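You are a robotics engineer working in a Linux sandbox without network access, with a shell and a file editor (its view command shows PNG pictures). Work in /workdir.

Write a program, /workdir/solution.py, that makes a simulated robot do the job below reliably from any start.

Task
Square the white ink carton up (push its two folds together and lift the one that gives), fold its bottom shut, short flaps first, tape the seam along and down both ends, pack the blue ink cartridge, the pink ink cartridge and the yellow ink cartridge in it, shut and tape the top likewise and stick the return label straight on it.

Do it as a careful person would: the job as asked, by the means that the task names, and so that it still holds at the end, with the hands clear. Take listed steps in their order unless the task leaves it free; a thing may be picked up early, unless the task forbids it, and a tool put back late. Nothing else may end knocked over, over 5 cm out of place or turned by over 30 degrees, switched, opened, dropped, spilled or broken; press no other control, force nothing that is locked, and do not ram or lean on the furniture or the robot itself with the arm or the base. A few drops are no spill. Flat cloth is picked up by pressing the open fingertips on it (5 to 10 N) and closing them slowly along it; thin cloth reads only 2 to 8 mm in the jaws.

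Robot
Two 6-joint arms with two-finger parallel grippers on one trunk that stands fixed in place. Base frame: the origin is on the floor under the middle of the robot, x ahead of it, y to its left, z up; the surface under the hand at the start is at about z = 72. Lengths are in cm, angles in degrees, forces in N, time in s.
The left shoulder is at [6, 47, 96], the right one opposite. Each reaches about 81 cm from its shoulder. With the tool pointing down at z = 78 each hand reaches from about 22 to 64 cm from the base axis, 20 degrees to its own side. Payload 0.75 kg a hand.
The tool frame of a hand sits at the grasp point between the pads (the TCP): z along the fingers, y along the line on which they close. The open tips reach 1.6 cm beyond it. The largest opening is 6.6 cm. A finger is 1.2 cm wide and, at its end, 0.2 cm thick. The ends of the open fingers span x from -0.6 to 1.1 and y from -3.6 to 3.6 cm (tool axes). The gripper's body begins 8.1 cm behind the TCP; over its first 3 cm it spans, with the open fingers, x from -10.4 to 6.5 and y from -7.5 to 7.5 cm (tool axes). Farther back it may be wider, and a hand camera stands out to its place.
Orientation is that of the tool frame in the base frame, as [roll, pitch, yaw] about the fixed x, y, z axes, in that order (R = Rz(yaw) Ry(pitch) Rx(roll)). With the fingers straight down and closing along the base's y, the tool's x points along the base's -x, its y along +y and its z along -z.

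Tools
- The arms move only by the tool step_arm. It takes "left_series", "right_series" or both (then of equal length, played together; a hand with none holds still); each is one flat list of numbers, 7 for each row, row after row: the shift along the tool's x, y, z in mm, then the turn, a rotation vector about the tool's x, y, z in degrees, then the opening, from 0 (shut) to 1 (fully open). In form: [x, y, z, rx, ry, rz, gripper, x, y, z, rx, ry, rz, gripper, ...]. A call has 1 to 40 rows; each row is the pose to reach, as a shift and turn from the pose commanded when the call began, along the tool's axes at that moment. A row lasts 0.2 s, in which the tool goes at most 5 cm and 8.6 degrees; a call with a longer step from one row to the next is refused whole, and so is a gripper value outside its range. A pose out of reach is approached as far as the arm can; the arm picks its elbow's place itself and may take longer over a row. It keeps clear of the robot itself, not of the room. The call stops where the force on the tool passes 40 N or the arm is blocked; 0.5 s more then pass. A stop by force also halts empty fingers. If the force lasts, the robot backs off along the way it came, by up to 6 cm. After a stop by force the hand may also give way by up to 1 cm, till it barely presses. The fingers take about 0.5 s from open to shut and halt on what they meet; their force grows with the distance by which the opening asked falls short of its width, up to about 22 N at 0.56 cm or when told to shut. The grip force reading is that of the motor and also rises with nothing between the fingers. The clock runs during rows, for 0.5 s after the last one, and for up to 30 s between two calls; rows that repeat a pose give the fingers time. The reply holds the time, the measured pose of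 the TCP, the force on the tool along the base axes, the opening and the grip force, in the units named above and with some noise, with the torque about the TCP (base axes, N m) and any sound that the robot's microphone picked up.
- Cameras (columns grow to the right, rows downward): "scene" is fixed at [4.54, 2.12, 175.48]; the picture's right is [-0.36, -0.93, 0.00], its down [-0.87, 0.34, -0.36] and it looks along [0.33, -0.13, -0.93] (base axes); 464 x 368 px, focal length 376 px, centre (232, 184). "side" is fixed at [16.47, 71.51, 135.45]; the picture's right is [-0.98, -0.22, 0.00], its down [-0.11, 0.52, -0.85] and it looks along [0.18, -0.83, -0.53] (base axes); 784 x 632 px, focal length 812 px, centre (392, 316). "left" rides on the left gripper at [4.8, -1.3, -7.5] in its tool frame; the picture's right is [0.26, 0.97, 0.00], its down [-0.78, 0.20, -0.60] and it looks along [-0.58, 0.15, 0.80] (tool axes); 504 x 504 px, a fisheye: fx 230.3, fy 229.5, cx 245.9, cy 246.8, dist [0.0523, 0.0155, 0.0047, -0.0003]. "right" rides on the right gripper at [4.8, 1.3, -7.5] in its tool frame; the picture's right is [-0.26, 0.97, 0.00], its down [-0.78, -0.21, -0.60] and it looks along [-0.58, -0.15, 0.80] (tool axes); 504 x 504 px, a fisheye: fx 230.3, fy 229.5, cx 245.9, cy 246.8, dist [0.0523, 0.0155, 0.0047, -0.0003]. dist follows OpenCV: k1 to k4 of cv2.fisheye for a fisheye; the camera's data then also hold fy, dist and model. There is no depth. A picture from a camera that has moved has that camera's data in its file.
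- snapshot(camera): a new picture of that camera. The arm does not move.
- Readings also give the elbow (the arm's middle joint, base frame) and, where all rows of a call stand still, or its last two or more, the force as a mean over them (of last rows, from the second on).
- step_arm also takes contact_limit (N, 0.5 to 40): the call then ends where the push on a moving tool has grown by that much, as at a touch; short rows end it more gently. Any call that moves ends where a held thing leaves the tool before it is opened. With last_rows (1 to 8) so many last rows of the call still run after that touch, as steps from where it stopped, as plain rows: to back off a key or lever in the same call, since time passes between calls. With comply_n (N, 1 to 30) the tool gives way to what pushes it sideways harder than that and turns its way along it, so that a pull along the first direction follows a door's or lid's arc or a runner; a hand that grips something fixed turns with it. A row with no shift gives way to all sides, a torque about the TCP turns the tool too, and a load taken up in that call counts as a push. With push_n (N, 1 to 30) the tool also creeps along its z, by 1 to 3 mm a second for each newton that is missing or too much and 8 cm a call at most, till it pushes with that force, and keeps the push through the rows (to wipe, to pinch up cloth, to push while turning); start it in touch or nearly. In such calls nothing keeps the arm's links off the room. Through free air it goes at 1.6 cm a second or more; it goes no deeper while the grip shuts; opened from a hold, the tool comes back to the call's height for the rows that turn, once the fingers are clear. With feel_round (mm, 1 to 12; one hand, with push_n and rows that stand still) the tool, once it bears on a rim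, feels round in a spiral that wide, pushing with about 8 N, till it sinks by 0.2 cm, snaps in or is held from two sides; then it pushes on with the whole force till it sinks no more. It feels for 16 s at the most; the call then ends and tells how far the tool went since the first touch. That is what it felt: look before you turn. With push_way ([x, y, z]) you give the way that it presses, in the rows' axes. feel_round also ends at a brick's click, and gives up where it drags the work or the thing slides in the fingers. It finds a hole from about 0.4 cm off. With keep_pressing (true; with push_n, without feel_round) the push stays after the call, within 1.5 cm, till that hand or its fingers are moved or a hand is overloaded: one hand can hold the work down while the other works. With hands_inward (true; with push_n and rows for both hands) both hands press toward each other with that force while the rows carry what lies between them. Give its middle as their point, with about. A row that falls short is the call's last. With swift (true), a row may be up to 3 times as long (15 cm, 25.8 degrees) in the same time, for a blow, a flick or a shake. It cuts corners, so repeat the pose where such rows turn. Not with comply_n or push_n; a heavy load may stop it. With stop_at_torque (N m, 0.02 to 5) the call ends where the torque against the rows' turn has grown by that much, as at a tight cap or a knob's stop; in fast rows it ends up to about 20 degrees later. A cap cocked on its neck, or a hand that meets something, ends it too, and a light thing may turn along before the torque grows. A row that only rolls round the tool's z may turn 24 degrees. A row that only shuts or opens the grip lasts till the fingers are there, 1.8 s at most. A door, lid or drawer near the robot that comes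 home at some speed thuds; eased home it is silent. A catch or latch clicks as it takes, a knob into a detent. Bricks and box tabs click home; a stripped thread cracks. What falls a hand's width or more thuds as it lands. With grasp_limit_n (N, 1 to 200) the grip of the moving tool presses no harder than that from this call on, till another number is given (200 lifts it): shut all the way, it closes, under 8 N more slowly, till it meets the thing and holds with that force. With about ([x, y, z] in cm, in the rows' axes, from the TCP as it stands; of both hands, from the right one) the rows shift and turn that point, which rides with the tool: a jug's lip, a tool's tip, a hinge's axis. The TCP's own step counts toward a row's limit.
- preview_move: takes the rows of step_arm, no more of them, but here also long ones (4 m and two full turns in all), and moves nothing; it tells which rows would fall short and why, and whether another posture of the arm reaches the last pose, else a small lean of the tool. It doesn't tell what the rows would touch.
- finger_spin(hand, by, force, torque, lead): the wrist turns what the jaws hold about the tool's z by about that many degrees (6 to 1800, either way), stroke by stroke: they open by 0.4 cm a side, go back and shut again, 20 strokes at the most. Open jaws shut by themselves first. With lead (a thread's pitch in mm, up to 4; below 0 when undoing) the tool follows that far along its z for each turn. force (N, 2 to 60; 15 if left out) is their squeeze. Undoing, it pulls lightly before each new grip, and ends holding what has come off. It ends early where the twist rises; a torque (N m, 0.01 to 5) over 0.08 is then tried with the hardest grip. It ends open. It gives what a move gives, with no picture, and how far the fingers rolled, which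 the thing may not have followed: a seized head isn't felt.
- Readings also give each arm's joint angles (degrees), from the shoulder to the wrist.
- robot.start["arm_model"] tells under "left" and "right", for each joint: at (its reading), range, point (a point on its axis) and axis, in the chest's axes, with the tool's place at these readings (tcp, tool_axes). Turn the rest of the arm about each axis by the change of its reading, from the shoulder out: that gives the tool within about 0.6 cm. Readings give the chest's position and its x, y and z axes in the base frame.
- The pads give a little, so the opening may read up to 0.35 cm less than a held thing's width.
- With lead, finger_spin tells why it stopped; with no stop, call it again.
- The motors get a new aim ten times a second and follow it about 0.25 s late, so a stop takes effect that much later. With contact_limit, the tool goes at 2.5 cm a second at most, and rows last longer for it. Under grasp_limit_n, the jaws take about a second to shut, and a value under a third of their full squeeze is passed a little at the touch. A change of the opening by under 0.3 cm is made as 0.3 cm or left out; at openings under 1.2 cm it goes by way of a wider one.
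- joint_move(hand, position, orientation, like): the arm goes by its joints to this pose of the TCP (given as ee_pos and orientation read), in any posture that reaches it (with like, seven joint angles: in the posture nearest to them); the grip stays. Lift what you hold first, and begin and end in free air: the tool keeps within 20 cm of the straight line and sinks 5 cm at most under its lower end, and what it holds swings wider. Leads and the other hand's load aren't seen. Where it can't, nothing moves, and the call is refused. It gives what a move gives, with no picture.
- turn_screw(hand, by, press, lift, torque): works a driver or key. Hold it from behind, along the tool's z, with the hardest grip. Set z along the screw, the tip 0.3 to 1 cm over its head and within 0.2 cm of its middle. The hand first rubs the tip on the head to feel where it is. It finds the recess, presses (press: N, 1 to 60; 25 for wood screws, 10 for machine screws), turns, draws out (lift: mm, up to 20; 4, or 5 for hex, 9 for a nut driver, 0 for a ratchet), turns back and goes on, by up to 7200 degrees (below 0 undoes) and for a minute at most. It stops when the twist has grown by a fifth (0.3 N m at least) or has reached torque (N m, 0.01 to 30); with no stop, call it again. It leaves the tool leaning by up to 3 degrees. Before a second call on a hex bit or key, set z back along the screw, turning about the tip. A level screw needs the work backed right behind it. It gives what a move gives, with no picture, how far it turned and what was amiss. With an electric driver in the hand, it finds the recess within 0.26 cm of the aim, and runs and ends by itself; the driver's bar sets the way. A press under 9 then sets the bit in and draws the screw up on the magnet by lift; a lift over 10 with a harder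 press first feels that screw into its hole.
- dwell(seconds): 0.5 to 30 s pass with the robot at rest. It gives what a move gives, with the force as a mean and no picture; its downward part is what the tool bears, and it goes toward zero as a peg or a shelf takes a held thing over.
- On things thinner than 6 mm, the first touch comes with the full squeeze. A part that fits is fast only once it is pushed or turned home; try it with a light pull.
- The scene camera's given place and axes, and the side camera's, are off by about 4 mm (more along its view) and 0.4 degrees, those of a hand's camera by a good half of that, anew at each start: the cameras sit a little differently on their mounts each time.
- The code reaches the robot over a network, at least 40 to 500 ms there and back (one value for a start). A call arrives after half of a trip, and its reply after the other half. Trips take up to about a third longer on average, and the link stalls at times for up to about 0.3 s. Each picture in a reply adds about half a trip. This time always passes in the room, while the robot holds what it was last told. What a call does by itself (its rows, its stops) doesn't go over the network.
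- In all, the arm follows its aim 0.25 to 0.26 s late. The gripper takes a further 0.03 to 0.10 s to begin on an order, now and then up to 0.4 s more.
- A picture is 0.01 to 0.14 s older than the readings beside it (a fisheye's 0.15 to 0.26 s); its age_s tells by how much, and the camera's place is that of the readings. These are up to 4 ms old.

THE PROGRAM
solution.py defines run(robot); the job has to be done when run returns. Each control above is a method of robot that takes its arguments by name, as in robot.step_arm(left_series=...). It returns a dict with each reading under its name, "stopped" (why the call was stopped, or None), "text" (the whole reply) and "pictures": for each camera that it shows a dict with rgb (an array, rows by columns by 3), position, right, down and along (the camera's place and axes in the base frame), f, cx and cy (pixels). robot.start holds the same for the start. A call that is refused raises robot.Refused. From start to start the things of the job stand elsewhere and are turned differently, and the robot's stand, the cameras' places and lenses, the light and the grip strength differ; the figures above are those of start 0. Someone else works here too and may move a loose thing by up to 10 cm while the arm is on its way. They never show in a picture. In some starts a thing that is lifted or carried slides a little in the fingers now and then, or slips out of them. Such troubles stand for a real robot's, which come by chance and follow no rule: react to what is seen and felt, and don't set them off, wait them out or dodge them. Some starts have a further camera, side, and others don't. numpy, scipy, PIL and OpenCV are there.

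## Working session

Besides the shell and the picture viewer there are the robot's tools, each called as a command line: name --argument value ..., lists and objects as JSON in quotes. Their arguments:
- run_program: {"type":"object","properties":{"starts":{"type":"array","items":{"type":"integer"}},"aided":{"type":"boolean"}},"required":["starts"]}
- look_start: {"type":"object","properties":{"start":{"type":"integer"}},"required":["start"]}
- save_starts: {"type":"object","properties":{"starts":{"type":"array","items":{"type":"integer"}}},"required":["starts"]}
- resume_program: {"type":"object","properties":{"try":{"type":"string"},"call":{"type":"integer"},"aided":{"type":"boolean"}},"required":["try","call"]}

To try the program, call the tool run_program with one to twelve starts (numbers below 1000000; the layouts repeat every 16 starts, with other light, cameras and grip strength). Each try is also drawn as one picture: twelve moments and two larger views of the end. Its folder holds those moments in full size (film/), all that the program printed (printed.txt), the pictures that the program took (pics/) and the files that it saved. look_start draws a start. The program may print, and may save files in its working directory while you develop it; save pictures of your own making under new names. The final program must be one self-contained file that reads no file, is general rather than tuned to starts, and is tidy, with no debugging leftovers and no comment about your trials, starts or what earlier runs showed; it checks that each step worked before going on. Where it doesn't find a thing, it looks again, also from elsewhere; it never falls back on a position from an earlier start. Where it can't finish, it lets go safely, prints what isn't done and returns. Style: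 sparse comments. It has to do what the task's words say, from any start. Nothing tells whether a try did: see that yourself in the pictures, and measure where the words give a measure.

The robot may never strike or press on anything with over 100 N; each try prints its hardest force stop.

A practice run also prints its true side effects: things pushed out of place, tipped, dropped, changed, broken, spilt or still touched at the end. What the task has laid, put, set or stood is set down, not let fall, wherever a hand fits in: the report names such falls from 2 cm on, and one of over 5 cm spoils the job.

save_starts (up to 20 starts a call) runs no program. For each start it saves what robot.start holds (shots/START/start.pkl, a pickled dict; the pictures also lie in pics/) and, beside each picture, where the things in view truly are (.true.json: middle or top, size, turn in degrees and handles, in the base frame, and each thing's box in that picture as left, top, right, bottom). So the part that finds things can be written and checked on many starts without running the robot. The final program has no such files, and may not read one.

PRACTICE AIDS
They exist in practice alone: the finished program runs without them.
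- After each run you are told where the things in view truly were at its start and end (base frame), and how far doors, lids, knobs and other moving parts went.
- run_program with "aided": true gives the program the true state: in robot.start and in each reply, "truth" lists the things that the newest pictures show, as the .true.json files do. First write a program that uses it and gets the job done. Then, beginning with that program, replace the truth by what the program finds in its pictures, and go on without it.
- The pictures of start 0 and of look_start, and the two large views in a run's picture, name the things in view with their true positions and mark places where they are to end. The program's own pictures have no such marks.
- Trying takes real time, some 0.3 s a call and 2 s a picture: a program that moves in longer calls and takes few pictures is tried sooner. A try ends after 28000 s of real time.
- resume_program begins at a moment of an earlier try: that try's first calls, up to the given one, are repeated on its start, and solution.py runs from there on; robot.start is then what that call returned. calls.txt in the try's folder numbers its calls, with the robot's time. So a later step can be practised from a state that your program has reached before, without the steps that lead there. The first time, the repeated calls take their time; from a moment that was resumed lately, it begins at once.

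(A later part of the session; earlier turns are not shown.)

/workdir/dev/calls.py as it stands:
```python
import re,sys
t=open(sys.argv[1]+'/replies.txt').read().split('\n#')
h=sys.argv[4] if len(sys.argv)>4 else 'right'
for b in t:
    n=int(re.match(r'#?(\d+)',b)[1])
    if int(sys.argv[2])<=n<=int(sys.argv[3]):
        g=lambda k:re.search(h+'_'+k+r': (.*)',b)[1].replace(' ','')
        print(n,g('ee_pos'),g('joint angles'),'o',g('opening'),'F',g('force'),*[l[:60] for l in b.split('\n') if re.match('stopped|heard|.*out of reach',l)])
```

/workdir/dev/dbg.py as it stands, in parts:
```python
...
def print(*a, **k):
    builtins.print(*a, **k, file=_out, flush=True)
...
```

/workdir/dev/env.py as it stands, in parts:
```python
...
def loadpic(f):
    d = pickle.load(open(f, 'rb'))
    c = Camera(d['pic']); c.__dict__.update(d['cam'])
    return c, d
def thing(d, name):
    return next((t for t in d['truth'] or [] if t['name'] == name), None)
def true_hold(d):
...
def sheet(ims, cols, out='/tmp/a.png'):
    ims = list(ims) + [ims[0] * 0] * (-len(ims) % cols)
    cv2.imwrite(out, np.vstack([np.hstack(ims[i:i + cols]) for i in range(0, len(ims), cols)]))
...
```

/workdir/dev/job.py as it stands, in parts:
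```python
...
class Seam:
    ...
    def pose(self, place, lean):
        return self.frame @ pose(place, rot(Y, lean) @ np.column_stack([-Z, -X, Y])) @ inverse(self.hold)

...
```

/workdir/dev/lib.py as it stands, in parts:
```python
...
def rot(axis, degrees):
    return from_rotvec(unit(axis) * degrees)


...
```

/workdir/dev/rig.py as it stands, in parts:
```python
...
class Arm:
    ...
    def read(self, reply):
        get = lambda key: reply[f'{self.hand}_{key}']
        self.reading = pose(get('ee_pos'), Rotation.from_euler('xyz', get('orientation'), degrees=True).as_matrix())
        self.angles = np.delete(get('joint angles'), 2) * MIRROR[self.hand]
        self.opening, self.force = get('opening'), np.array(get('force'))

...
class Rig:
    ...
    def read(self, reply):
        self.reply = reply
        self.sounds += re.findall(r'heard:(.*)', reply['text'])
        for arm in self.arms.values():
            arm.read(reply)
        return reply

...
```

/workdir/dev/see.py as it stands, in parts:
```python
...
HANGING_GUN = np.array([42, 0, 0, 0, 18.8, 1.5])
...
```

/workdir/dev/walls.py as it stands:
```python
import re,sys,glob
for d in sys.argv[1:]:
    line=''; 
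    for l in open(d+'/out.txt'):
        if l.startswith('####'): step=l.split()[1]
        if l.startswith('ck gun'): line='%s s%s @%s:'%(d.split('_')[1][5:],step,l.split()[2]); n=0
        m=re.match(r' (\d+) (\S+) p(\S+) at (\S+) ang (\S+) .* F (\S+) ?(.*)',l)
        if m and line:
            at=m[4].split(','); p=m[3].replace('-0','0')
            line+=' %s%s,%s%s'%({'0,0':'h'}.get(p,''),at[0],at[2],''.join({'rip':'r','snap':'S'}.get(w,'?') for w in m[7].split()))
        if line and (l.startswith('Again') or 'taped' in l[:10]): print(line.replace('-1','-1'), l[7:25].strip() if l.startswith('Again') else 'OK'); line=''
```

View /tmp/a.png

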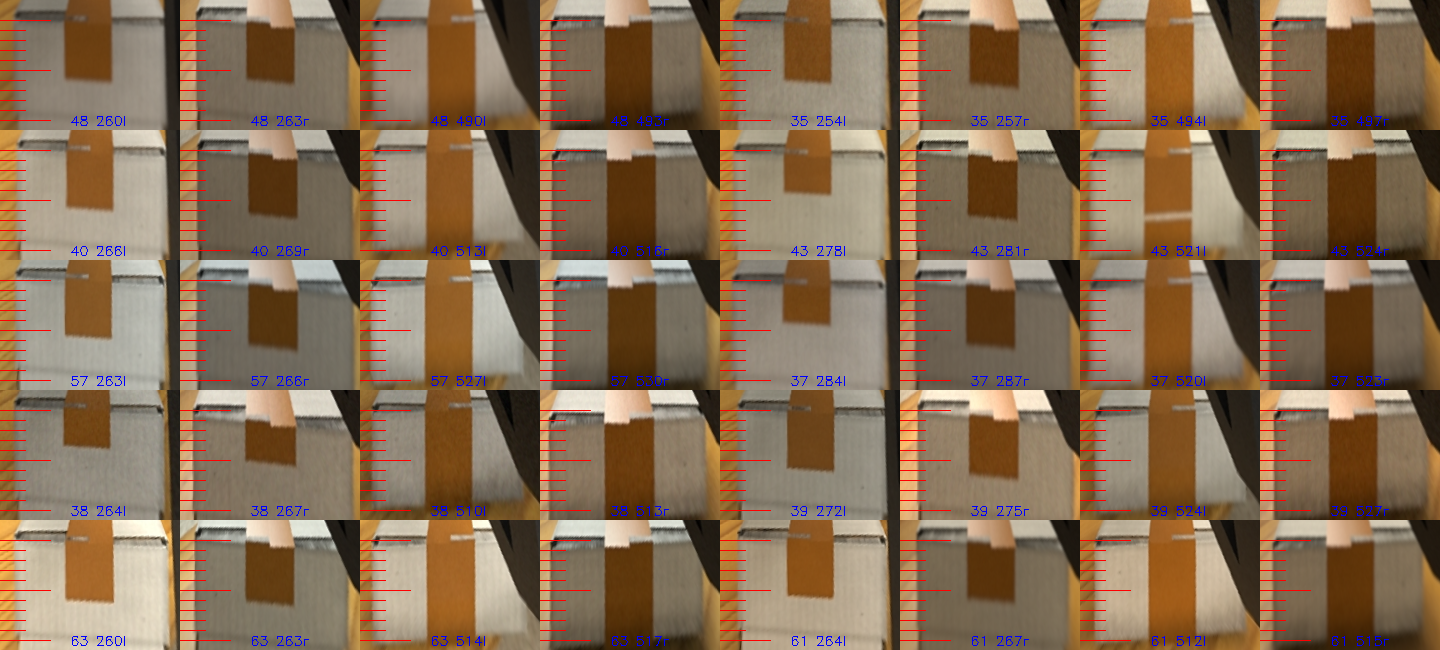

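```bash
cd /workdir; sed -n '/^#### 3/,$p' runs/092_start60/out.txt | cut -c1-230 | head -70
```

```text
#### 3 tape its bottom
find q0.93 carton 43.3,-4.6,129.6,87.7,89,88,89,49 err 0.5,-0.5,-0.4,-2.3,nan,nan,nan,nan | off 0.0,0.0,0.1 
  bare 0.9469213
  choose steer [-1.  1. 40.  0.] 0.6
confirm q0.94 carton 43.4,-4.7,129.6,88.3,90,90,89,47 err 0.4,-0.3,-0.4,0.9,-8,37,-1,9 | off 0.1,-0.1,-0.0 scene
178steered l 36.6,0.9,86.6 lag -0.2,-0.1,0.3 F 3,-2,1 | r 42.6,-21.9,86.7 lag -0.1,0.1,0.2 F -1,-1,-1 |  C=[33.9, -15.8, 84.6]/-41/90 bb=53 bt=6 fb=38 lb=97 lt=1 LW=87 rb=90
ck round 179 t 452 real 827
find q0.90 carton 39.6,-10.4,138.6,87.8,88,77,89,61 err 0.7,-0.4,-0.4,-2.2,nan,nan,-1,23 | off 0.1,0.1,-0.4 
  bare 0.831329
confirm q0.92 carton 39.5,-10.4,138.4,88.0,88,74,89,58 err 0.3,-0.1,-0.6,0.6,-9,20,-1,19 | off -0.1,0.1,-0.1 scene
185held l 36.3,-7.0,90.7 lag -0.4,-0.1,-0.6 F 2,-3,15 | r 29.9,-51.8,108.0 lag -0.1,-0.3,0.0 F 1,-2,-1 |  C=[32.3, -18.1, 84.6]/-41/90 bb=66 bt=7 fb=87 ft=2 lb=97 lt=1 LW=87 rb=90
  choose gun_path [-10   0] 2.6 | r strain 1.6 q [ -4.   3. 104.  -0.  26. 168.]..[ -3.  24. 131.   0.  73. 169.] spare 18.9
confirm q0.92 gun 55.3,-52.9,-2.1 err 0.1,-0.0,-0.1 | off -0.0,-0.0,-0.2 right
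  choose gun_path [-10   0] 2.2
  !! 190 ['stopped in row 2 (right hand): the held thing left the tool; the commanded pose is now the measured one']
ck gun 194 t 498 real 906
 200 -13.2,-5.7,-28.0 p0,0 at -12.9,-2.0,-5.5 ang -31,-7,2 lag 0.7,-0.2,0.3 fit 61,-3,1 18.8,1.5 0.01 o2.16 F 4,5,-7
 202 -13.2,-5.7,-28.0 p0,0 at -12.1,-1.2,-6.0 ang -29,8,-1 lag 0.5,-0.2,0.2 fit 53,-2,-0 19.5,-2.3 0.34 o2.16 F 1,3,-5
 204 -13.2,-5.7,-28.0 p0,0 at -12.7,0.0,-6.2 ang -28,1,-0 lag 0.0,-0.2,0.7 fit 53,-2,-0 19.5,-2.3 0.32 o2.16 F 1,2,-6
 207 -12.5,-4.2,-28.0 p3,0 at -12.2,0.6,-6.0 ang -23,2,2 lag -0.0,0.0,0.0 fit 52,-7,2 19.4,-2.3 0.35 o2.23 F -9,-7,-4
 209 -12.5,-3.0,-28.0 p3,0 at -12.2,0.0,-2.6 ang -23,-1,3 lag -0.0,-0.0,-0.0 fit 52,-10,5 19.4,-2.3 0.34 o2.33 F 1,4,-7
 211 -12.5,-1.2,-28.0 p3,0 at -12.1,0.4,-0.9 ang -26,2,2 lag -0.1,0.0,-0.0 fit 49,-11,7 19.4,-2.3 0.36 o2.35 F 5,6,-7
 213 -13.3,-0.9,-28.0 p0,0 at -11.4,1.0,0.4 ang -38,2,-5 lag 0.5,0.0,0.6 fit 48,-2,1 19.5,-2.3 0.35 o2.16 F 2,1,-5
  !! 214 ['heard: thud', 'stopped in row 6 (right hand): the held thing left the tool; the commanded pose is now the measured one']
Again: the gun is not in the hand.
ck round 218 t 545 real 1012
find q0.92 carton 37.3,-12.4,139.8,90.1,88,86,89,65 err 0.4,-0.1,-0.2,-0.7,nan,nan,-1,12 | off -2.3,-2.0,1.3 
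  bare 0.9623077
  choose steer [-1.  1. 40.  0.] 0.6
confirm q0.91 carton 37.3,-12.4,139.9,90.0,89,86,89,66 err 0.4,-0.1,-0.1,-0.8,-9,33,-1,14 | off 0.0,0.0,0.0 scene
226steered l 36.3,0.9,87.0 lag -0.0,0.0,-0.1 F -1,2,1 | r 42.7,-22.0,87.1 lag 0.0,0.0,-0.2 F 1,-1,-0 |  C=[33.7, -16.3, 84.7]/-39/90 bb=53 bt=6 fb=52 lb=97 lt=1 LW=87 rb=90 rt=-1
ck round 227 t 570 real 1051
find q0.92 carton 39.3,-10.7,140.3,87.7,88,80,89,71 err 0.6,-0.4,-0.7,-2.3,nan,nan,-0,19 | off -0.2,-0.2,1.3 
  bare 0.9420325
confirm q0.92 carton 39.2,-10.6,140.1,87.9,88,76,89,67 err 0.3,-0.1,-0.9,0.5,-9,23,-0,14 | off -0.1,0.1,-0.1 scene
233held l 35.5,-7.3,90.3 lag -0.0,-0.2,-0.2 F 2,-1,13 | r 29.7,-52.1,108.0 lag 0.1,-0.0,0.0 F 1,-0,1 |  C=[33.8, -16.1, 84.7]/-39/90 bb=90 bt=7 fb=90 lb=97 lt=1 LW=87 rb=90
  choose gun_path [ 0 10] 21.4 | r strain 21.3 q [ 7. 59. 11. -0. 88. 67.]..[  9.  81.  11.   0. 110.  70.] spare -2.5
  !! limits right [-12.   -30.    11.23  -0.    85.     0.  ] [  6.77  71.51 112.     0.    97.26  67.12]
confirm q0.92 gun 61.4,-21.2,120.0 err 0.0,-0.1,-0.0 | off -0.2,0.2,0.3 right
  !! limits right [ 6.64 69.39 11.23  0.   88.14 66.97] [ 6.77 80.63 13.04  0.16 96.6  67.12]
  !! 237 ['right hand out of reach, approached as far as the arm can: row 5 (row 5: joint 2 at its end (1 is at the shoulder); short by 1.2 cm and 0.0 degrees)']
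  choose gun_path [-10   0] 2.5
  !! limits right [ 6.71 75.82 11.23  0.08 92.5  67.05] [ 6.71 75.82 11.23  0.08 92.5  67.05]
  !! limits right [ 6.71 75.82 11.23  0.08 92.5  67.05] [ 6.71 75.82 11.23  0.08 92.5  67.05]
Again: the gun is not in the hand.
  !! limits right [ 6.71 75.82 11.23  0.08 92.5  67.05] [ 6.71 75.82 11.23  0.08 92.5  67.05]
  !! limits right [ 6.71 70.2  11.23  0.08 92.5  67.05] [ 6.71 75.82 11.23  0.08 98.12 67.05]
ck round 241 t 610 real 1122
  !! limits right [-12.   -30.    11.23   0.    85.     0.  ] [  6.71  70.2  112.     0.08  98.12  67.05]
find q0.92 carton 39.3,-10.6,140.2,87.6,88,80,89,72 err 0.6,-0.4,0.2,-2.4,nan,nan,nan,19 | off 0.0,0.1,-0.0 
  bare 0.9444871
confirm q0.92 carton 39.3,-10.6,140.2,87.5,88,82,89,68 err 0.3,-0.1,0.2,0.1,-9,29,-1,15 | off -0.0,0.0,-0.0 scene
247held l 35.7,-7.4,90.3 lag -0.2,-0.0,-0.2 F 2,-3,13 | r 30.0,-52.4,109.1 lag -0.2,0.3,-1.1 F -1,1,-2 |  C=[33.8, -16.1, 84.7]/-40/90 bb=90 bt=7 fb=90 lb=97 lt=1 LW=87 rb=90
  choose gun_path [ 0 10] 21.1 | r strain 21.0 q [ 7. 59. 11. -0. 88. 68.]..[  9.  81.  11.   0. 110.  70.] spare -2.4
  !! limits right [-12.   -30.    11.23   0.    85.     0.  ] [  6.71  71.5  112.     0.    97.27  67.63]
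confirm q0.91 gun 61.3,-21.4,119.6 err -0.3,-0.2,0.6 | off -0.4,0.1,0.5 right
  !! limits right [ 6.71 71.5  11.23  0.   88.14 67.63] [ 6.71 80.63 11.23  0.   97.27 67.63]
  !! 251 ['right hand out of reach, approached as far as the arm can: row 7 (row 7: joint 2 at its end (1 is at the shoulder); short by 1.2 cm and 0.0 degrees)']
  choose gun_path [-10   0] 2.5
  !! limits right [ 6.71 79.22 11.23  0.   89.55 67.63] [ 6.71 79.22 11.23  0.   89.55 67.63]
  !! limits right [ 6.71 79.22 11.23  0.   89.55 67.63] [ 6.71 79.22 11.23  0.   89.55 67.63]
Again: the gun is not in the hand.
  !! limits right [ 6.71 79.22 11.23  0.   89.55 67.63] [ 6.71 79.22 11.23  0.   89.55 67.63]
  !! limits right [ 6.71 73.56 11.23  0.   89.55 67.63] [ 6.71 79.22 11.23  0.   95.21 67.63]
ck round 255 t 651 real 1194
  !! limits right [-12.   -30.    11.23   0.    85.     0.  ] [  6.71  73.56 112.     0.    95.21  67.63]
find q0.92 carton 39.3,-10.5,140.1,87.6,88,80,89,76 err 0.5,-0.4,0.1,-2.4,nan,nan,nan,22 | off -0.0,0.1,-0.1 
  bare 0.9494643
confirm q0.93 carton 39.2,-10.5,139.9,87.8,88,80,89,67 err 0.3,-0.1,-0.1,0.4,-9,27,-1,14 | off -0.0,0.0,-0.2 scene
261held l 35.6,-7.4,90.3 lag -0.2,0.1,-0.2 F 2,-4,12 | r 29.7,-52.4,110.0 lag 0.1,0.3,-2.0 F 2,-0,2 |  C=[33.8, -15.9, 84.7]/-40/90 bb=90 bt=8 fb=90 lb=97 lt=1 LW=87 rb=90
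```

View /workdir/runs/092_start60/film.png

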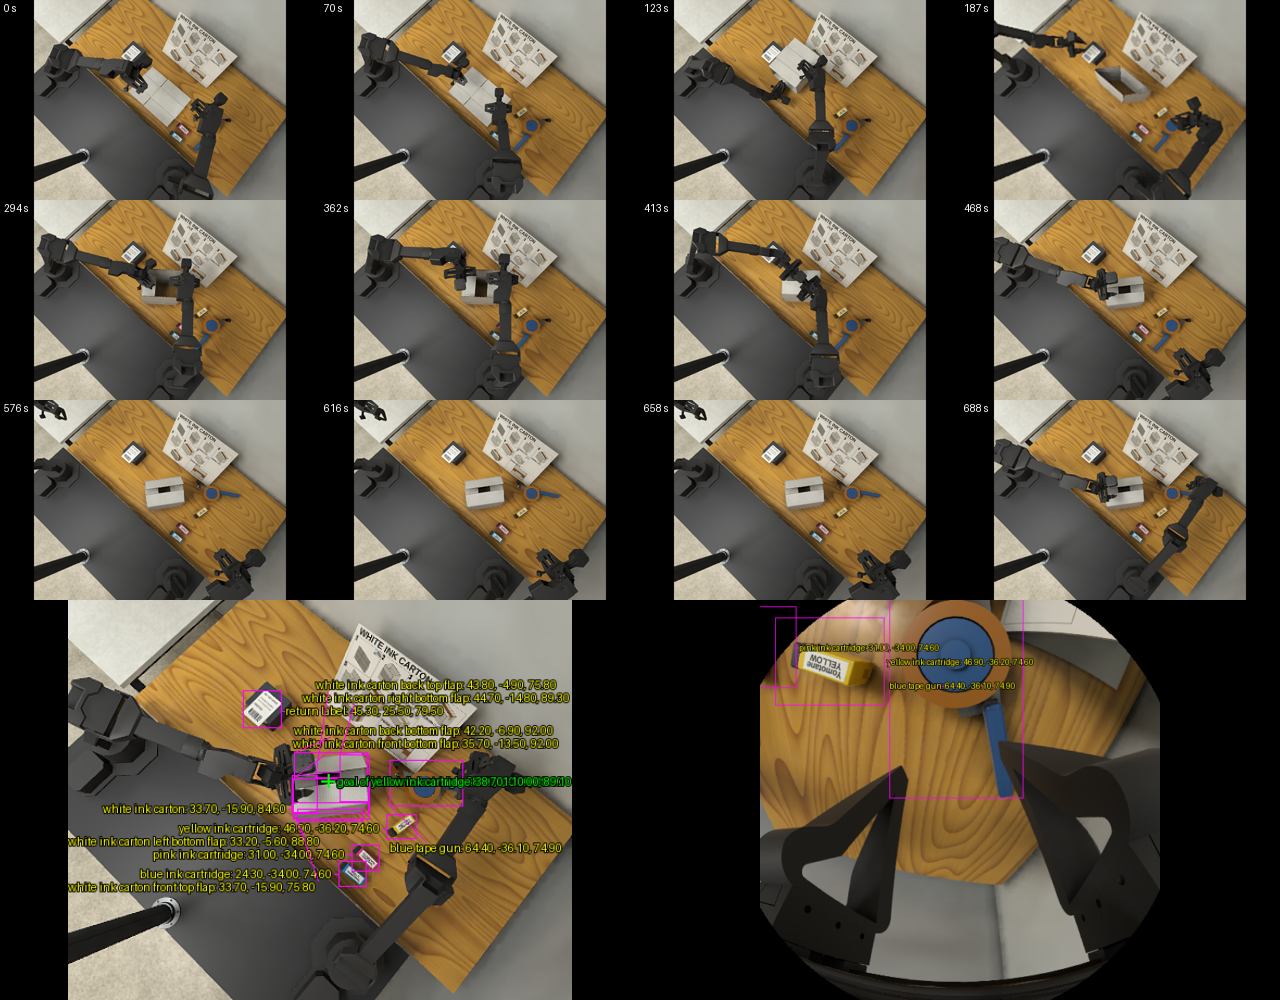

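```bash
cd /workdir; cat > /tmp/m5.py <<'E'
exec(open('/workdir/dev/env.py').read())
def numbers(H):
    hold = lambda x: pose([0.35, x[1], 0.5], rot(Y, -x[0]) @ rot(Z, x[2]) @ rot(X, x[3] + 180)) @ pose([x[4], -3.25, x[5]])
    return least_squares(lambda x: np.r_[(hold(x) - H)[:3, 3], 10 * (hold(x) - H)[:3, :3].ravel()], HANGING_GUN * 1.).x
ims = []
for f in sorted(glob.glob('runs/092_start60/p*_right.pkl')):
    n = int(f.split('/p')[-1][:3])
    if not 186 < n < 220: continue
    cam, d = loadpic(f); H = true_hold(d)
    t = thing(d, 'white ink carton')
    print(n, H is not None and numbers(H), t and (t['centre'], t['yaw']))
    ims.append(cv2.resize(cam.rgb[..., ::-1], (340, 340)))
sheet(ims, 5)
E
python3 /tmp/m5.py; grep -A3 -E '^#(18[6-9]|19[0-9])$' runs/092_start60/replies.txt | grep -E '^#|stopped|heard' | tr '\n' ' ' | cut -c1-600; echo; python3 dev/calls.py runs/092_start60 186 200 right 2>&1 | cut -c1-200 | head -30
```

```text
188 [-0.1   0.34 10.26  0.   18.52 -8.55] ([32.4, -18.1, 84.6], -41.0)
195 [55.58 -0.1  -0.21  0.   19.19 -2.66] ([32.4, -18.1, 84.6], -41.0)
198 [57.    0.65  0.79 -0.   19.27 -2.34] ([32.4, -18.1, 84.6], -41.0)
200 [52.92  0.52 -1.45 -0.   19.58 -2.46] ([32.4, -18.2, 84.6], -40.0)
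202 [52.82  0.56 -1.57 -0.   19.6  -2.48] ([32.4, -18.2, 84.6], -40.0)
204 [52.86  0.51 -1.28  0.   19.54 -2.44] ([32.4, -18.2, 84.6], -40.0)
207 [50.56  0.48 -6.32 -0.   19.44 -2.36] ([32.3, -18.1, 84.6], -40.0)
209 [49.93  0.43 -9.63  0.   19.35 -2.29] ([32.3, -18.1, 84.7], -40.0)
211 [ 47.71   0.42 -11.51  -0.    19.37  -2.23] ([32.3, -18.1, 84.7], -40.0)
213 [47.25  0.42 -1.54 -0.   19.55 -2.48] ([32.3, -18.1, 84.6], -40.0)
#187 #189 #190 #191 #192 #193 #194 #196 #197 #199 

187 [36.19,-48.62,83.97] [-2.0,6.4,0.0,128.6,-2.2,45.8,166.8] o 5.3 F [-1.0,-0.6,-0.9]
189 [36.34,-48.74,73.96] [-2.4,24.1,0.0,130.3,-2.9,26.4,166.8] o 5.3 F [-0.6,-0.9,-0.2]
190 [36.41,-48.71,73.93] [-2.4,24.1,0.0,130.3,-2.8,26.2,166.9] o 2.18 F [-2.2,-0.3,-0.1] stopped in row 2 (right hand): the held thing left the tool;
191 [36.38,-48.7,73.93] [-2.3,24.1,0.0,130.3,-2.8,26.2,167.0] o 2.18 F [3.6,-1.2,0.4]
192 [41.84,-48.99,87.3] [-1.8,11.2,0.0,113.4,-2.9,56.8,167.3] o 2.18 F [3.7,0.6,-3.0]
193 [41.85,-49.01,87.31] [-1.8,11.2,0.0,113.4,-2.9,56.8,167.3] o 2.16 F [0.6,-0.4,-4.0]
194 [42.02,-49.13,96.5] [-1.9,3.6,0.0,104.1,-2.9,73.3,167.2] o 2.16 F [3.2,0.2,-5.3]
196 [58.02,-24.61,112.41] [13.3,27.7,0.0,46.6,30.1,80.9,-33.0] o 2.16 F [-8.3,-1.8,-8.6]
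197 [58.15,-24.56,112.39] [13.3,27.7,0.0,46.7,30.1,80.4,-33.0] o 2.16 F [5.2,1.2,0.0]
199 [59.11,-25.64,98.7] [7.7,38.2,0.0,57.8,45.6,78.8,-39.3] o 2.16 F [-6.9,-1.2,-7.1]
```

View /tmp/a.png

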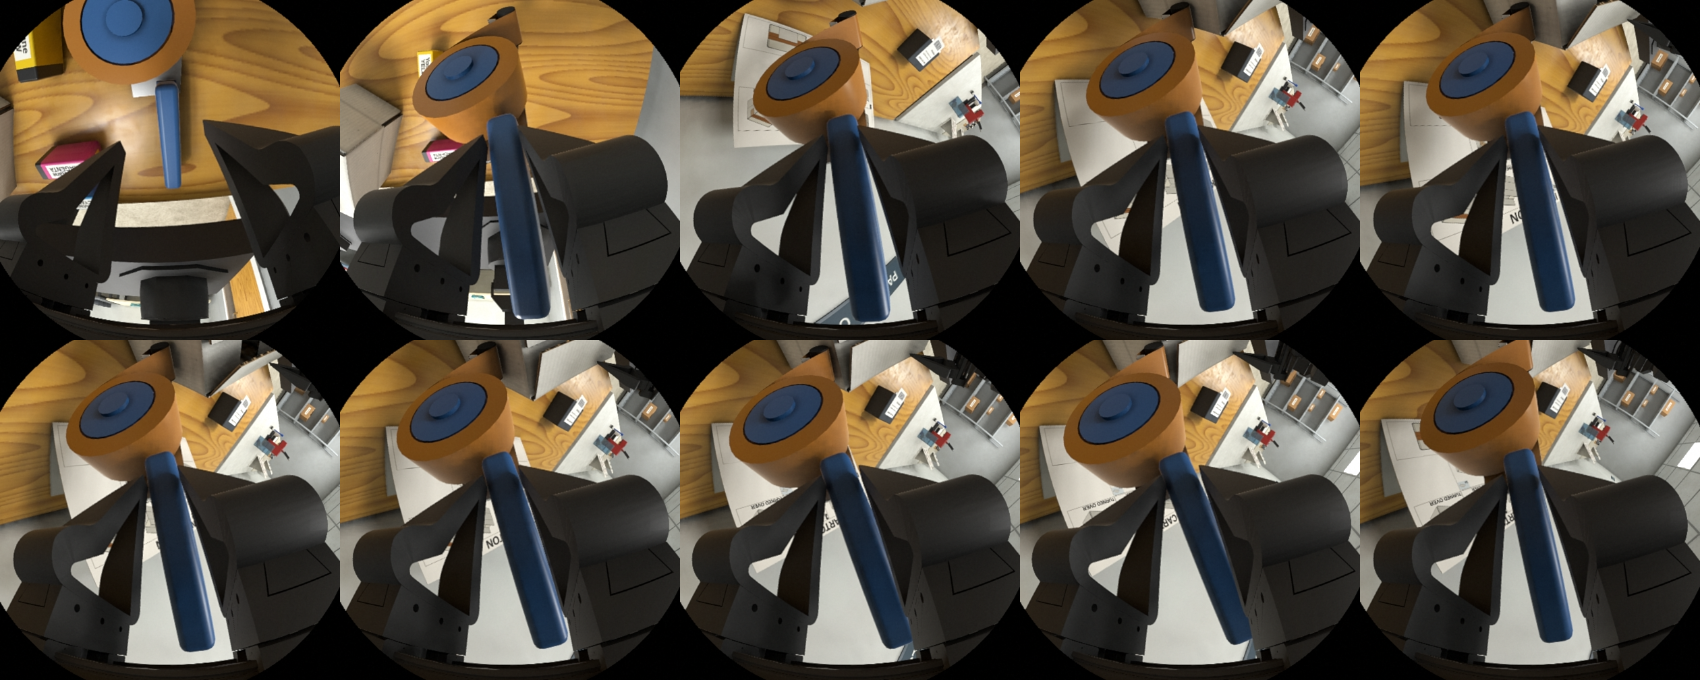

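```bash
cd /workdir; python3 dev/walls.py runs/092_start62 | cut -c1-900; sed -n '/^#### 3/,$p' runs/092_start62/out.txt | grep -vE '^ [0-9]+ ' | cut -c1-220 | head -75
```

```text
62 s3 @194: h-13.3,-5.6 -12.5,-6.7 -12.5,-4.1r -12.6,-1.0r h-11.3,3.8r h-10.1,2.2r -9.2,0.8 -6.7,0.8r -3.8,0.7r -1.2,0.7r 2.1,0.7r 2.7,0.8 6.7,0.8r 9.8,0.8r h15.8,-1.8 h13.3,-0.8 12.6,-1.9 h14.6,-1.7 h13.1,-1.3 11.8,-1.7 h14.5,-2.1 h13.3,-0.8 12.7,-1.3 h13.5,-1.6 h14.0,-1.7 h12.4,-0.5 h14.4,-1.4 13.0,-1.1r 12.4,-1.9 10.6,-1.2 h10.8,-1.5 h15.4,-4.1 h13.9,-5.2 h12.9,-4.4 h-14.4,0.7S the tape does not
62 s3 @306: h-13.2,-6.1 -12.6,-6.6 -12.7,-3.8r -12.6,-1.2 h-11.8,3.7 h-9.9,2.4 -8.7,1.0Srr -6.6,1.0r -3.7,0.9r -0.8,0.9r 2.1,0.9r 2.5,0.9r 7.0,0.8r 9.5,0.8rr h15.4,-1.5 h13.4,-0.7 12.4,-2.6 h14.7,-2.4 h12.9,-1.1 12.7,-1.4r 12.7,-1.5 12.5,-7.8r 12.3,-9.0 13.2,-9.0 13.9,-8.6 14.7,-7.9 h-14.7,6.0S OK
62 s3 @390: h-13.3,-5.7 -12.7,-6.7 -12.8,-4.0r -12.7,-0.8r h-10.4,3.8 h-10.2,2.1 -9.3,0.8r -6.6,0.8r -4.0,0.8r -1.0,0.7r 1.8,0.7rr 3.7,0.8r 6.1,0.9r 9.8,0.8r h15.6,-1.7 h13.2,-0.8 12.5,-1.6 h14.2,-1.7 h13.5,-1.2 12.6,-2.0r 12.7,-2.8r 12.4,-6.1r 12.4,-7.8 12.4,-7.6 13.5,-7.0 14.5,-6.5 h-14.6,5.3S OK
#### 3 tape its bottom
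find q0.93 carton 44.1,-5.2,131.3,87.6,88,47,92,68 err 0.5,-0.3,0.3,-2.4,nan,nan,nan,nan | off 0.0,-0.0,-0.0 
  bare 0.96359414
  choose steer [-1.  1. 40.  0.] 0.6
confirm q0.93 carton 44.1,-5.2,131.3,88.0,88,47,92,71 err 0.4,-0.1,0.3,0.3,-6,-6,-3,33 | off 0.0,0.0,-0.1 scene
179steered l 36.5,0.9,86.9 lag -0.1,-0.1,-0.0 F 3,-1,0 | r 42.7,-21.7,86.6 lag -0.2,-0.1,0.3 F 2,-1,-0 |  C=[34.1, -16.1, 84.6]/-39/90 bb=53 bt=7 fb=38 lb=94 lt=1 LW=87 rb=95
ck round 180 t 439 real 819
find q0.91 carton 39.6,-10.4,140.9,86.8,87,87,92,46 err 0.6,-0.2,-0.1,-3.2,nan,nan,nan,8 | off 0.1,0.1,1.9 
  bare 0.85359645
confirm q0.92 carton 39.6,-10.3,140.5,87.0,87,87,92,43 err 0.4,0.1,-0.5,-0.4,-7,34,-3,5 | off 0.0,0.1,-0.3 scene
186held l 36.1,-7.6,90.6 lag -0.4,0.4,-0.5 F 2,-3,12 | r 29.9,-51.9,108.1 lag -0.1,-0.2,-0.1 F 0,0,-1 |  C=[34.3, -15.8, 84.6]/-40/90 bb=87 bt=10 fb=83 ft=-2 lb=94 lt=1 LW=87 rb=95
  choose gun_path [-10   0] 2.5
confirm q0.93 gun 55.6,-52.7,-2.2 err 0.4,0.2,-0.2 | off -0.1,-0.1,-0.9 right
  choose gun_path [-10   0] 2.3
ck gun 194 t 482 real 897
205leg l 36.0,-7.4,90.2 lag -0.4,0.2,-0.1 F -0,0,14 | r 60.2,-22.7,104.2 lag 0.0,-0.0,-0.0 F 2,-5,-8 |  C=[34.2, -15.6, 84.7]/-40/90 bb=90 fb=90 ft=-2 lb=94 lt=1 LW=87 rb=95
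ck beside 219 t 534 real 1032
Again: the tape does not run.
ck round 281 t 653 real 1347
find q0.91 carton 42.6,-9.7,155.6,87.8,90,90,90,90 err 0.7,-0.1,-0.4,-2.2,nan,nan,nan,nan | off 3.0,0.7,14.7 
  bare 0.0
  choose steer [-1.  1. 60.  0.] 0.8
confirm q0.92 carton 42.6,-9.7,155.5,88.1,90,90,90,90 err 0.4,0.0,-0.5,0.6,-4,-0,-5,-0 | off 0.0,0.0,-0.1 scene
289steered l 36.1,0.6,86.5 lag 0.4,0.0,0.4 F -4,3,0 | r 43.0,-21.5,87.0 lag -0.4,-0.2,-0.1 F 0,0,-1 |  C=[34.1, -16.5, 84.6]/-37/90 bb=90 bt=8 fb=90 ft=-1 lb=94 lt=1 LW=88 rb=95
ck round 290 t 680 real 1386
find q0.93 carton 39.3,-10.5,142.8,87.5,90,90,90,90 err 0.6,-0.2,-0.2,-2.5,nan,nan,nan,-0 | off -0.2,-0.0,3.8 
  bare 0.0
confirm q0.92 carton 39.2,-10.4,142.7,88.4,90,90,90,90 err 0.2,0.2,-0.3,0.9,-4,-0,-5,-0 | off -0.1,0.1,-0.1 scene
298held l 35.6,-7.7,90.3 lag -0.3,0.2,-0.1 F 0,-2,12 | r 30.0,-51.9,108.3 lag -0.1,-0.1,-0.3 F 1,0,-0 |  C=[34.1, -16.4, 84.6]/-38/90 bb=90 bt=8 fb=90 ft=-1 lb=94 lt=1 LW=88 rb=95
  choose gun_path [-2 10] 1.3
confirm q0.93 gun 57.9,-49.9,7.9 err 0.5,0.3,-0.1 | off 0.0,0.1,-0.1 right
  choose gun_path [-10   0] 2.3
ck gun 306 t 727 real 1467
317leg l 35.6,-7.7,90.2 lag -0.3,0.2,-0.1 F -1,2,14 | r 59.3,-23.1,103.6 lag -0.0,-0.0,0.0 F 14,-2,-4 |  C=[34.1, -16.4, 84.6]/-38/90 bb=90 fb=90 ft=-1 lb=94 lt=1 LW=88 rb=95
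ck beside 331 t 777 real 1584
357leg l 39.9,-3.7,90.0 lag -0.4,0.1,0.2 F 3,-1,13 | r 20.1,7.7,94.5 lag -0.0,-0.0,-0.0 F -5,-1,-1 |  C=[34.3, -16.5, 84.6]/-37/90 bb=90 bt=8 fb=90 ft=-1 lb=94 lt=1 LW=88 rb=95
370taped l 39.7,-3.6,98.9 lag -0.2,-0.1,0.1 F 0,-1,-0 | r 56.9,-21.2,113.7 lag -0.4,0.9,1.4 F -3,0,-6 |  C=[34.1, -16.1, 84.6]/-36/90 bb=90 bt=8 fb=90 ft=-1 lb=94 LW=88 rb=95
ck round 376 t 866 real 1785
find q0.93 carton 39.2,-10.1,144.0,87.6,90,90,90,90 err 0.6,-0.2,-0.0,-2.4,nan,nan,nan,-0 | off -0.1,0.4,1.2 
  bare 0.0
confirm q0.92 carton 39.1,-10.0,143.9,88.4,90,90,90,90 err 0.2,0.1,-0.1,0.9,-4,-0,-5,-0 | off -0.1,0.1,-0.1 scene
382held l 35.2,-7.2,90.2 lag -0.0,0.0,-0.1 F 0,-1,14 | r 30.0,-52.0,107.9 lag -0.2,-0.1,0.2 F -0,0,-2 |  C=[34.1, -16.1, 84.6]/-36/90 bb=90 bt=9 fb=90 ft=-1 lb=94 LW=88 rb=95
  choose gun_path [-4  0] 1.4
confirm q0.93 gun 57.5,-49.3,8.1 err 0.6,0.3,0.1 | off 0.0,0.0,-0.2 right
  choose gun_path [-10   0] 2.3
ck gun 390 t 909 real 1861
401leg l 35.2,-7.1,90.2 lag -0.0,-0.0,-0.1 F -1,2,16 | r 60.3,-21.4,104.7 lag -0.0,-0.0,-0.0 F -0,-6,-8 |  C=[34.1, -16.1, 84.6]/-36/90 bb=90 bt=9 fb=90 ft=-1 lb=94 LW=88 rb=95
ck beside 415 t 959 real 1995
441leg l 39.5,-3.0,90.0 lag -0.2,-0.2,0.2 F -3,4,10 | r 19.4,8.6,95.8 lag -0.0,0.0,0.1 F -7,6,1 |  C=[34.3, -16.1, 84.6]/-36/90 bb=90 bt=9 fb=90 ft=-1 lb=94 LW=88 rb=95
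454taped l 39.4,-3.2,98.9 lag -0.2,0.0,0.0 F 5,-6,1 | r 57.1,-19.6,113.9 lag 0.1,0.6,1.2 F 1,-0,-3 |  C=[34.3, -16.0, 84.6]/-35/90 bb=90 bt=9 fb=90 lb=94 LW=88 rb=95
ck round 460 t 1049 real 2206
find q0.93 carton 39.3,-9.9,145.3,88.0,90,90,90,90 err 0.6,-0.2,0.3,-2.0,nan,nan,nan,-0 | off 0.1,0.2,1.3 
  bare 0.0
  choose peek [ 12 330   0 150] 0.3
  choose peek [  9 120  40 210] 0.4
ck after 3 468 t 1080 real 2245
#### 4 turn it over
find q0.92 carton 39.3,-9.8,145.2,88.0,90,90,90,90 err 0.6,-0.1,0.2,-2.0,nan,nan,nan,-0 | off -0.0,0.0,-0.1 
  choose flip [ 55  43  -7  -1 100] 2.3
confirm q0.92 carton 39.3,-9.9,145.0,88.3,90,90,90,90 err 0.3,0.0,0.0,0.8,-4,-0,-5,-0 | off 0.0,-0.0,-0.2 scene
475clamped l 40.3,4.0,84.6 lag 0.4,0.4,0.0 F -3,8,0 | r 45.3,-18.5,84.6 lag 0.0,0.1,0.1 F 2,-10,-0 |  C=[36.8, -12.7, 84.7]/-43/90 bb=90 fb=90 lb=94 LW=88 rb=95
477up l 40.2,4.2,89.8 lag 0.4,0.2,0.7 F -5,16,-2 | r 45.2,-18.4,90.3 lag 0.1,0.0,0.2 F 5,-16,-1 |  C=[36.9, -12.5, 90.2]/-43/91 bb=90 bt=8 fb=90 lb=94 LW=87 rb=95
  !! 479 ['stopped in row 1 (left hand): the held thing left the tool; the commanded pose is now the measured one']
481over l 41.0,2.7,80.8 lag 0.5,1.2,-0.8 F 0,-0,-1 | r 43.6,-16.8,79.7 lag 0.9,-1.1,0.3 F 5,1,-2 |  C=[44.4, -13.4, 84.6]/-36/90 bt=8 fb=90 lb=94 LW=87 rb=94
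483down l 40.9,2.8,78.1 lag 0.6,1.1,-0.8 F -1,1,-1 | r 43.6,-16.8,77.4 lag 0.9,-1.1,-0.1 F -1,-1,0 |  C=[44.4, -13.4, 84.6]/-36/90 bt=8 fb=90 lb=94 LW=87 rb=94
ck round 486 t 1119 real 2317
  !! not found carton scene False 0.2923714
  !! not found carton scene True 0.49793324
  !! not found carton left False 0.46779117
  !! not found carton left True 0.48920175
find q0.71 carton 47.7,-2.6,61.1,86.6,0,-0,0,-0 err 7.5,17.2,-82.9,-6.0,nan,nan,0,nan | off 4.7,4.4,-3.7 
ck after 4 493 t 1136 real 2352
#### 5 pack the cartridges
  !! not found carton scene False 0.29137915
  !! not found carton scene True 0.4987613
```

```bash
cd /workdir; python3 dev/calls.py runs/092_start62 472 485 left 2>&1 | cut -c1-200; python3 dev/calls.py runs/092_start62 472 485 right 2>&1 | cut -c1-200;  grep -E 'heard' runs/092_start62/out.txt | cut -c1-200; grep -E '^[0-9]+(clamped|up|over|down) ' runs/092_start{48,35,40,43,57,37,38,39,63,61}/out.txt | grep -E 'clamped|[0-9]up ' | cut -c15-200; python3 - <<'E'
import cv2, numpy as np, glob
fs = sorted(glob.glob('/workdir/runs/092_start62/47[4-9]*_scene.png') + glob.glob('/workdir/runs/092_start62/48[0-9]*_scene.png'))[:4] + sorted(glob.glob('/workdir/runs/092_start62/p48*.png'))[:2]
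print(fs)
ims = [cv2.resize(cv2.imread(f), (560, 440)) for f in fs]
cv2.imwrite('/tmp/a.png', np.vstack([np.hstack(ims[:3]), np.hstack(ims[3:6])]))
E
```

```text
473 [33.73,2.03,84.98] [47.9,28.5,0.0,111.9,107.3,30.1,48.7] o 4.58 F [-0.1,2.8,0.0]
474 [33.56,1.93,84.97] [48.1,28.5,0.0,111.8,106.4,30.2,49.6] o 4.67 F [-4.6,7.4,-0.7]
475 [39.23,5.16,84.82] [36.5,34.0,0.0,100.9,81.6,44.5,60.6] o 4.7 F [-3.3,8.1,0.5]
477 [39.27,5.41,89.9] [36.4,27.6,0.0,99.7,72.7,46.3,72.2] o 4.74 F [-4.7,15.7,-2.3]
479 [39.35,5.46,89.77] [36.4,27.5,0.0,99.8,72.4,45.7,71.4] o 4.45 F [-1.0,0.3,-0.2] stopped in row 1 (left hand): the held thing left the tool; 
480 [39.93,3.82,84.59] [38.2,34.9,0.0,101.8,91.8,40.4,-96.6] o 4.74 F [5.0,-3.8,-3.9]
481 [39.67,3.06,81.82] [44.1,35.7,0.0,108.0,123.0,29.1,-143.1] o 4.74 F [0.5,-0.4,-1.0]
483 [39.6,3.17,79.13] [44.0,39.8,0.0,107.5,128.5,31.4,-149.4] o 4.74 F [-1.4,0.7,-1.3]
485 [40.39,3.78,79.05] [43.2,39.8,0.0,107.6,129.3,30.9,-150.0] o 4.74 F [1.5,-0.9,1.6]
473 [42.31,-22.04,84.55] [13.1,32.2,0.0,104.5,62.1,65.7,52.7] o 4.61 F [-1.7,-0.8,-1.1]
474 [42.19,-21.67,84.65] [13.5,32.2,0.0,104.5,62.6,65.7,52.7] o 4.67 F [2.5,-4.0,0.9]
475 [43.74,-19.41,84.58] [16.3,31.2,0.0,106.6,71.0,57.0,54.8] o 4.7 F [1.5,-10.5,-0.1]
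477 [43.79,-19.42,90.16] [16.5,23.9,0.0,105.3,65.5,60.0,64.9] o 4.54 F [5.2,-15.8,-1.3]
479 [44.01,-19.49,90.13] [16.3,23.9,0.0,105.5,66.0,59.4,63.7] o 4.67 F [0.4,-0.4,-0.3] stopped in row 1 (left hand): the held thing left the tool; 
480 [43.13,-17.97,83.96] [17.4,50.5,0.0,76.0,56.2,91.2,-101.6] o 4.67 F [8.8,2.5,-3.3]
481 [42.52,-17.79,80.16] [18.6,45.0,0.0,89.8,57.5,71.7,-127.7] o 4.67 F [5.4,1.0,-2.3]
483 [42.47,-17.78,77.92] [18.6,48.2,0.0,89.1,58.3,70.6,-130.2] o 4.67 F [-1.1,-0.6,0.0]
485 [43.1,-18.75,77.82] [17.3,48.2,0.0,89.1,57.8,70.4,-130.2] o 4.67 F [0.7,0.0,-0.5]
48/out.txt:272clamped l 40.5,4.3,84.8 lag 0.2,0.1,-0.2 F -4,10,-2 | r 45.4,-18.3,84.8 lag -0.1,-0.0,-0.1 F 2,-11,4 |  C=[37.4, -12.3, 84.7]/-43/90 bb=90 bt=8 fb=90 lb=96 lt=1 LW=87 rb=91
48/out.txt:274up l 40.4,4.4,90.4 lag 0.2,-0.1,0.1 F -4,10,-1 | r 45.3,-18.3,90.4 lag 0.0,-0.1,0.1 F 3,-9,-0 |  C=[37.3, -12.2, 90.4]/-43/91 bb=90 bt=8 fb=90 lb=96 lt=1 LW=87 rb=91
35/out.txt:267clamped l 39.2,7.4,84.7 lag 0.5,0.1,-0.1 F -8,13,3 | r 40.9,-15.8,84.9 lag -0.6,0.3,-0.2 F 5,-12,-0 |  C=[34.0, -8.5, 84.7]/-50/91 bb=90 fb=90 lb=95 lt=1 LW=87 rb=91
35/out.txt:269up l 39.1,7.5,89.9 lag 0.6,0.0,0.6 F -4,13,-1 | r 40.5,-15.8,90.2 lag -0.2,0.2,0.3 F 2,-11,-3 |  C=[33.7, -8.4, 89.9]/-51/91 bb=90 fb=90 lb=95 lt=1 LW=87 rb=91
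40/out.txt:278clamped l 39.0,7.2,84.8 lag 0.6,0.4,-0.1 F -5,10,0 | r 40.9,-15.7,84.7 lag -0.5,0.2,-0.0 F 4,-9,0 |  C=[34.1, -8.2, 84.7]/-50/90 bb=90 fb=90 lb=97 LW=87 rb=91
40/out.txt:281up l 39.0,7.3,90.2 lag 0.7,0.2,0.3 F -6,12,-0 | r 40.4,-15.7,90.2 lag -0.1,0.1,0.3 F 2,-10,-1 |  C=[33.8, -8.0, 90.1]/-51/90 bb=90 fb=90 lb=97 LW=87 rb=91
43/out.txt:290clamped l 38.9,7.5,84.8 lag 0.7,0.1,-0.2 F -2,9,2 | r 41.1,-15.7,85.3 lag -0.7,0.1,-0.7 F 2,-11,-1 |  C=[33.8, -8.7, 84.9]/-49/91 bb=90 bt=11 fb=90 lb=96 LW=87 rb=92
43/out.txt:293up l 39.0,7.5,90.1 lag 0.6,0.1,0.4 F -6,14,-2 | r 40.9,-15.7,91.2 lag -0.6,0.1,-0.7 F 4,-12,2 |  C=[33.8, -8.7, 90.6]/-50/93 bb=90 fb=90 ft=-1 lb=96 LW=87 rb=92
57/out.txt:278clamped l 40.3,7.0,84.7 lag 0.3,0.3,-0.1 F -3,11,0 | r 45.5,-15.5,84.7 lag -0.2,0.2,-0.0 F 4,-11,-1 |  C=[37.9, -9.7, 84.7]/-43/90 bb=90 fb=90 lb=94 LW=87 rb=90
57/out.txt:280up l 40.3,7.1,90.0 lag 0.3,0.2,0.5 F -5,11,-3 | r 45.4,-15.4,90.1 lag -0.0,0.1,0.4 F 7,-9,-2 |  C=[37.8, -9.6, 90.1]/-43/91 bb=90 fb=90 lb=94 LW=87 rb=90
37/out.txt:299clamped l 37.6,4.2,84.8 lag 0.1,0.1,-0.1 F -4,11,1 | r 42.5,-18.6,84.5 lag -0.2,0.3,0.1 F 5,-11,-1 |  C=[34.5, -12.5, 84.7]/-43/90 bb=90 fb=90 ft=-1 lb=98 lt=1 LW=88 rb=90
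37/out.txt:301up l 37.5,4.3,90.4 lag 0.2,0.1,0.1 F -1,11,-1 | r 42.4,-18.6,90.3 lag -0.1,0.2,0.2 F 3,-12,-2 |  C=[34.4, -12.5, 90.4]/-43/90 bb=90 fb=90 ft=-1 lb=98 lt=1 LW=88 rb=90
38/out.txt:279clamped l 37.7,4.4,84.6 lag -0.0,-0.2,0.1 F -4,14,-0 | r 42.7,-18.4,84.6 lag -0.4,0.3,0.0 F 5,-14,-1 |  C=[34.3, -12.3, 84.7]/-43/90 bb=90 bt=8 fb=90 lb=94 lt=1 LW=88 rb=91
38/out.txt:281up l 37.6,4.4,90.2 lag 0.1,-0.3,0.3 F -2,12,-2 | r 42.6,-18.4,90.2 lag -0.3,0.2,0.3 F 3,-12,-1 |  C=[34.2, -12.2, 90.3]/-43/90 bb=90 bt=8 fb=90 lb=94 lt=1 LW=87 rb=91 rt=-1
39/out.txt:284clamped l 42.5,10.0,84.9 lag 0.2,0.6,-0.3 F -2,10,-0 | r 43.6,-12.7,84.8 lag -0.3,0.1,-0.1 F 2,-10,-0 |  C=[37.0, -5.3, 84.7]/-52/90 bb=90 fb=90 lb=97 LW=88 rb=90
39/out.txt:286up l 42.3,10.1,90.4 lag 0.4,0.5,0.1 F -2,8,-2 | r 43.4,-12.6,90.2 lag -0.1,0.1,0.3 F 1,-8,-2 |  C=[36.7, -5.2, 90.2]/-53/90 bb=90 fb=90 lb=97 LW=88 rb=90
63/out.txt:273clamped l 38.8,7.5,84.4 lag 0.8,0.2,0.3 F -6,12,-1 | r 41.0,-15.8,85.1 lag -0.7,0.2,-0.5 F 5,-12,0 |  C=[33.6, -9.2, 84.7]/-48/90 bb=90 bt=8 fb=90 lb=96 LW=88 rb=90
63/out.txt:275up l 38.9,7.5,89.6 lag 0.7,0.1,0.9 F -7,12,-2 | r 40.9,-15.8,90.6 lag -0.6,0.2,-0.1 F 4,-11,-1 |  C=[33.6, -9.1, 89.9]/-49/90 bb=90 bt=8 fb=90 lb=96 LW=87 rb=90
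61/out.txt:279clamped l 37.2,7.2,84.6 lag 0.5,0.2,0.0 F -5,8,0 | r 42.6,-15.2,84.8 lag -0.2,-0.1,-0.1 F 5,-8,-1 |  C=[34.5, -10.0, 84.7]/-40/90 bb=90 bt=1 fb=90 lb=95 LW=87 rb=93
61/out.txt:281up l 36.9,7.1,90.1 lag 0.8,0.3,0.4 F -5,9,-2 | r 42.5,-15.2,90.5 lag -0.2,-0.1,-0.0 F 7,-7,-1 |  C=[34.3, -10.0, 90.3]/-40/90 bb=90 bt=1 fb=90 lb=95 LW=87 rb=93
['/workdir/runs/092_start62/475clamped_scene.png', '/workdir/runs/092_start62/477up_scene.png', '/workdir/runs/092_start62/481over_scene.png', '/workdir/runs/092_start62/483down_scene.png']Traceback (most recent call last):
  File "<stdin>", line 5, in <module>
    return _nx.concatenate(arrs, 0, dtype=dtype, casting=casting)
           ~~~~~~~~~~~~~~~^^^^^^^^^^^^^^^^^^^^^^^^^^^^^^^^^^^^^^^
ValueError: all the input array dimensions except for the concatenation axis must match exactly, but along dimension 1, the array at index 0 has size 1680 and the array at index 1 has size 560
```

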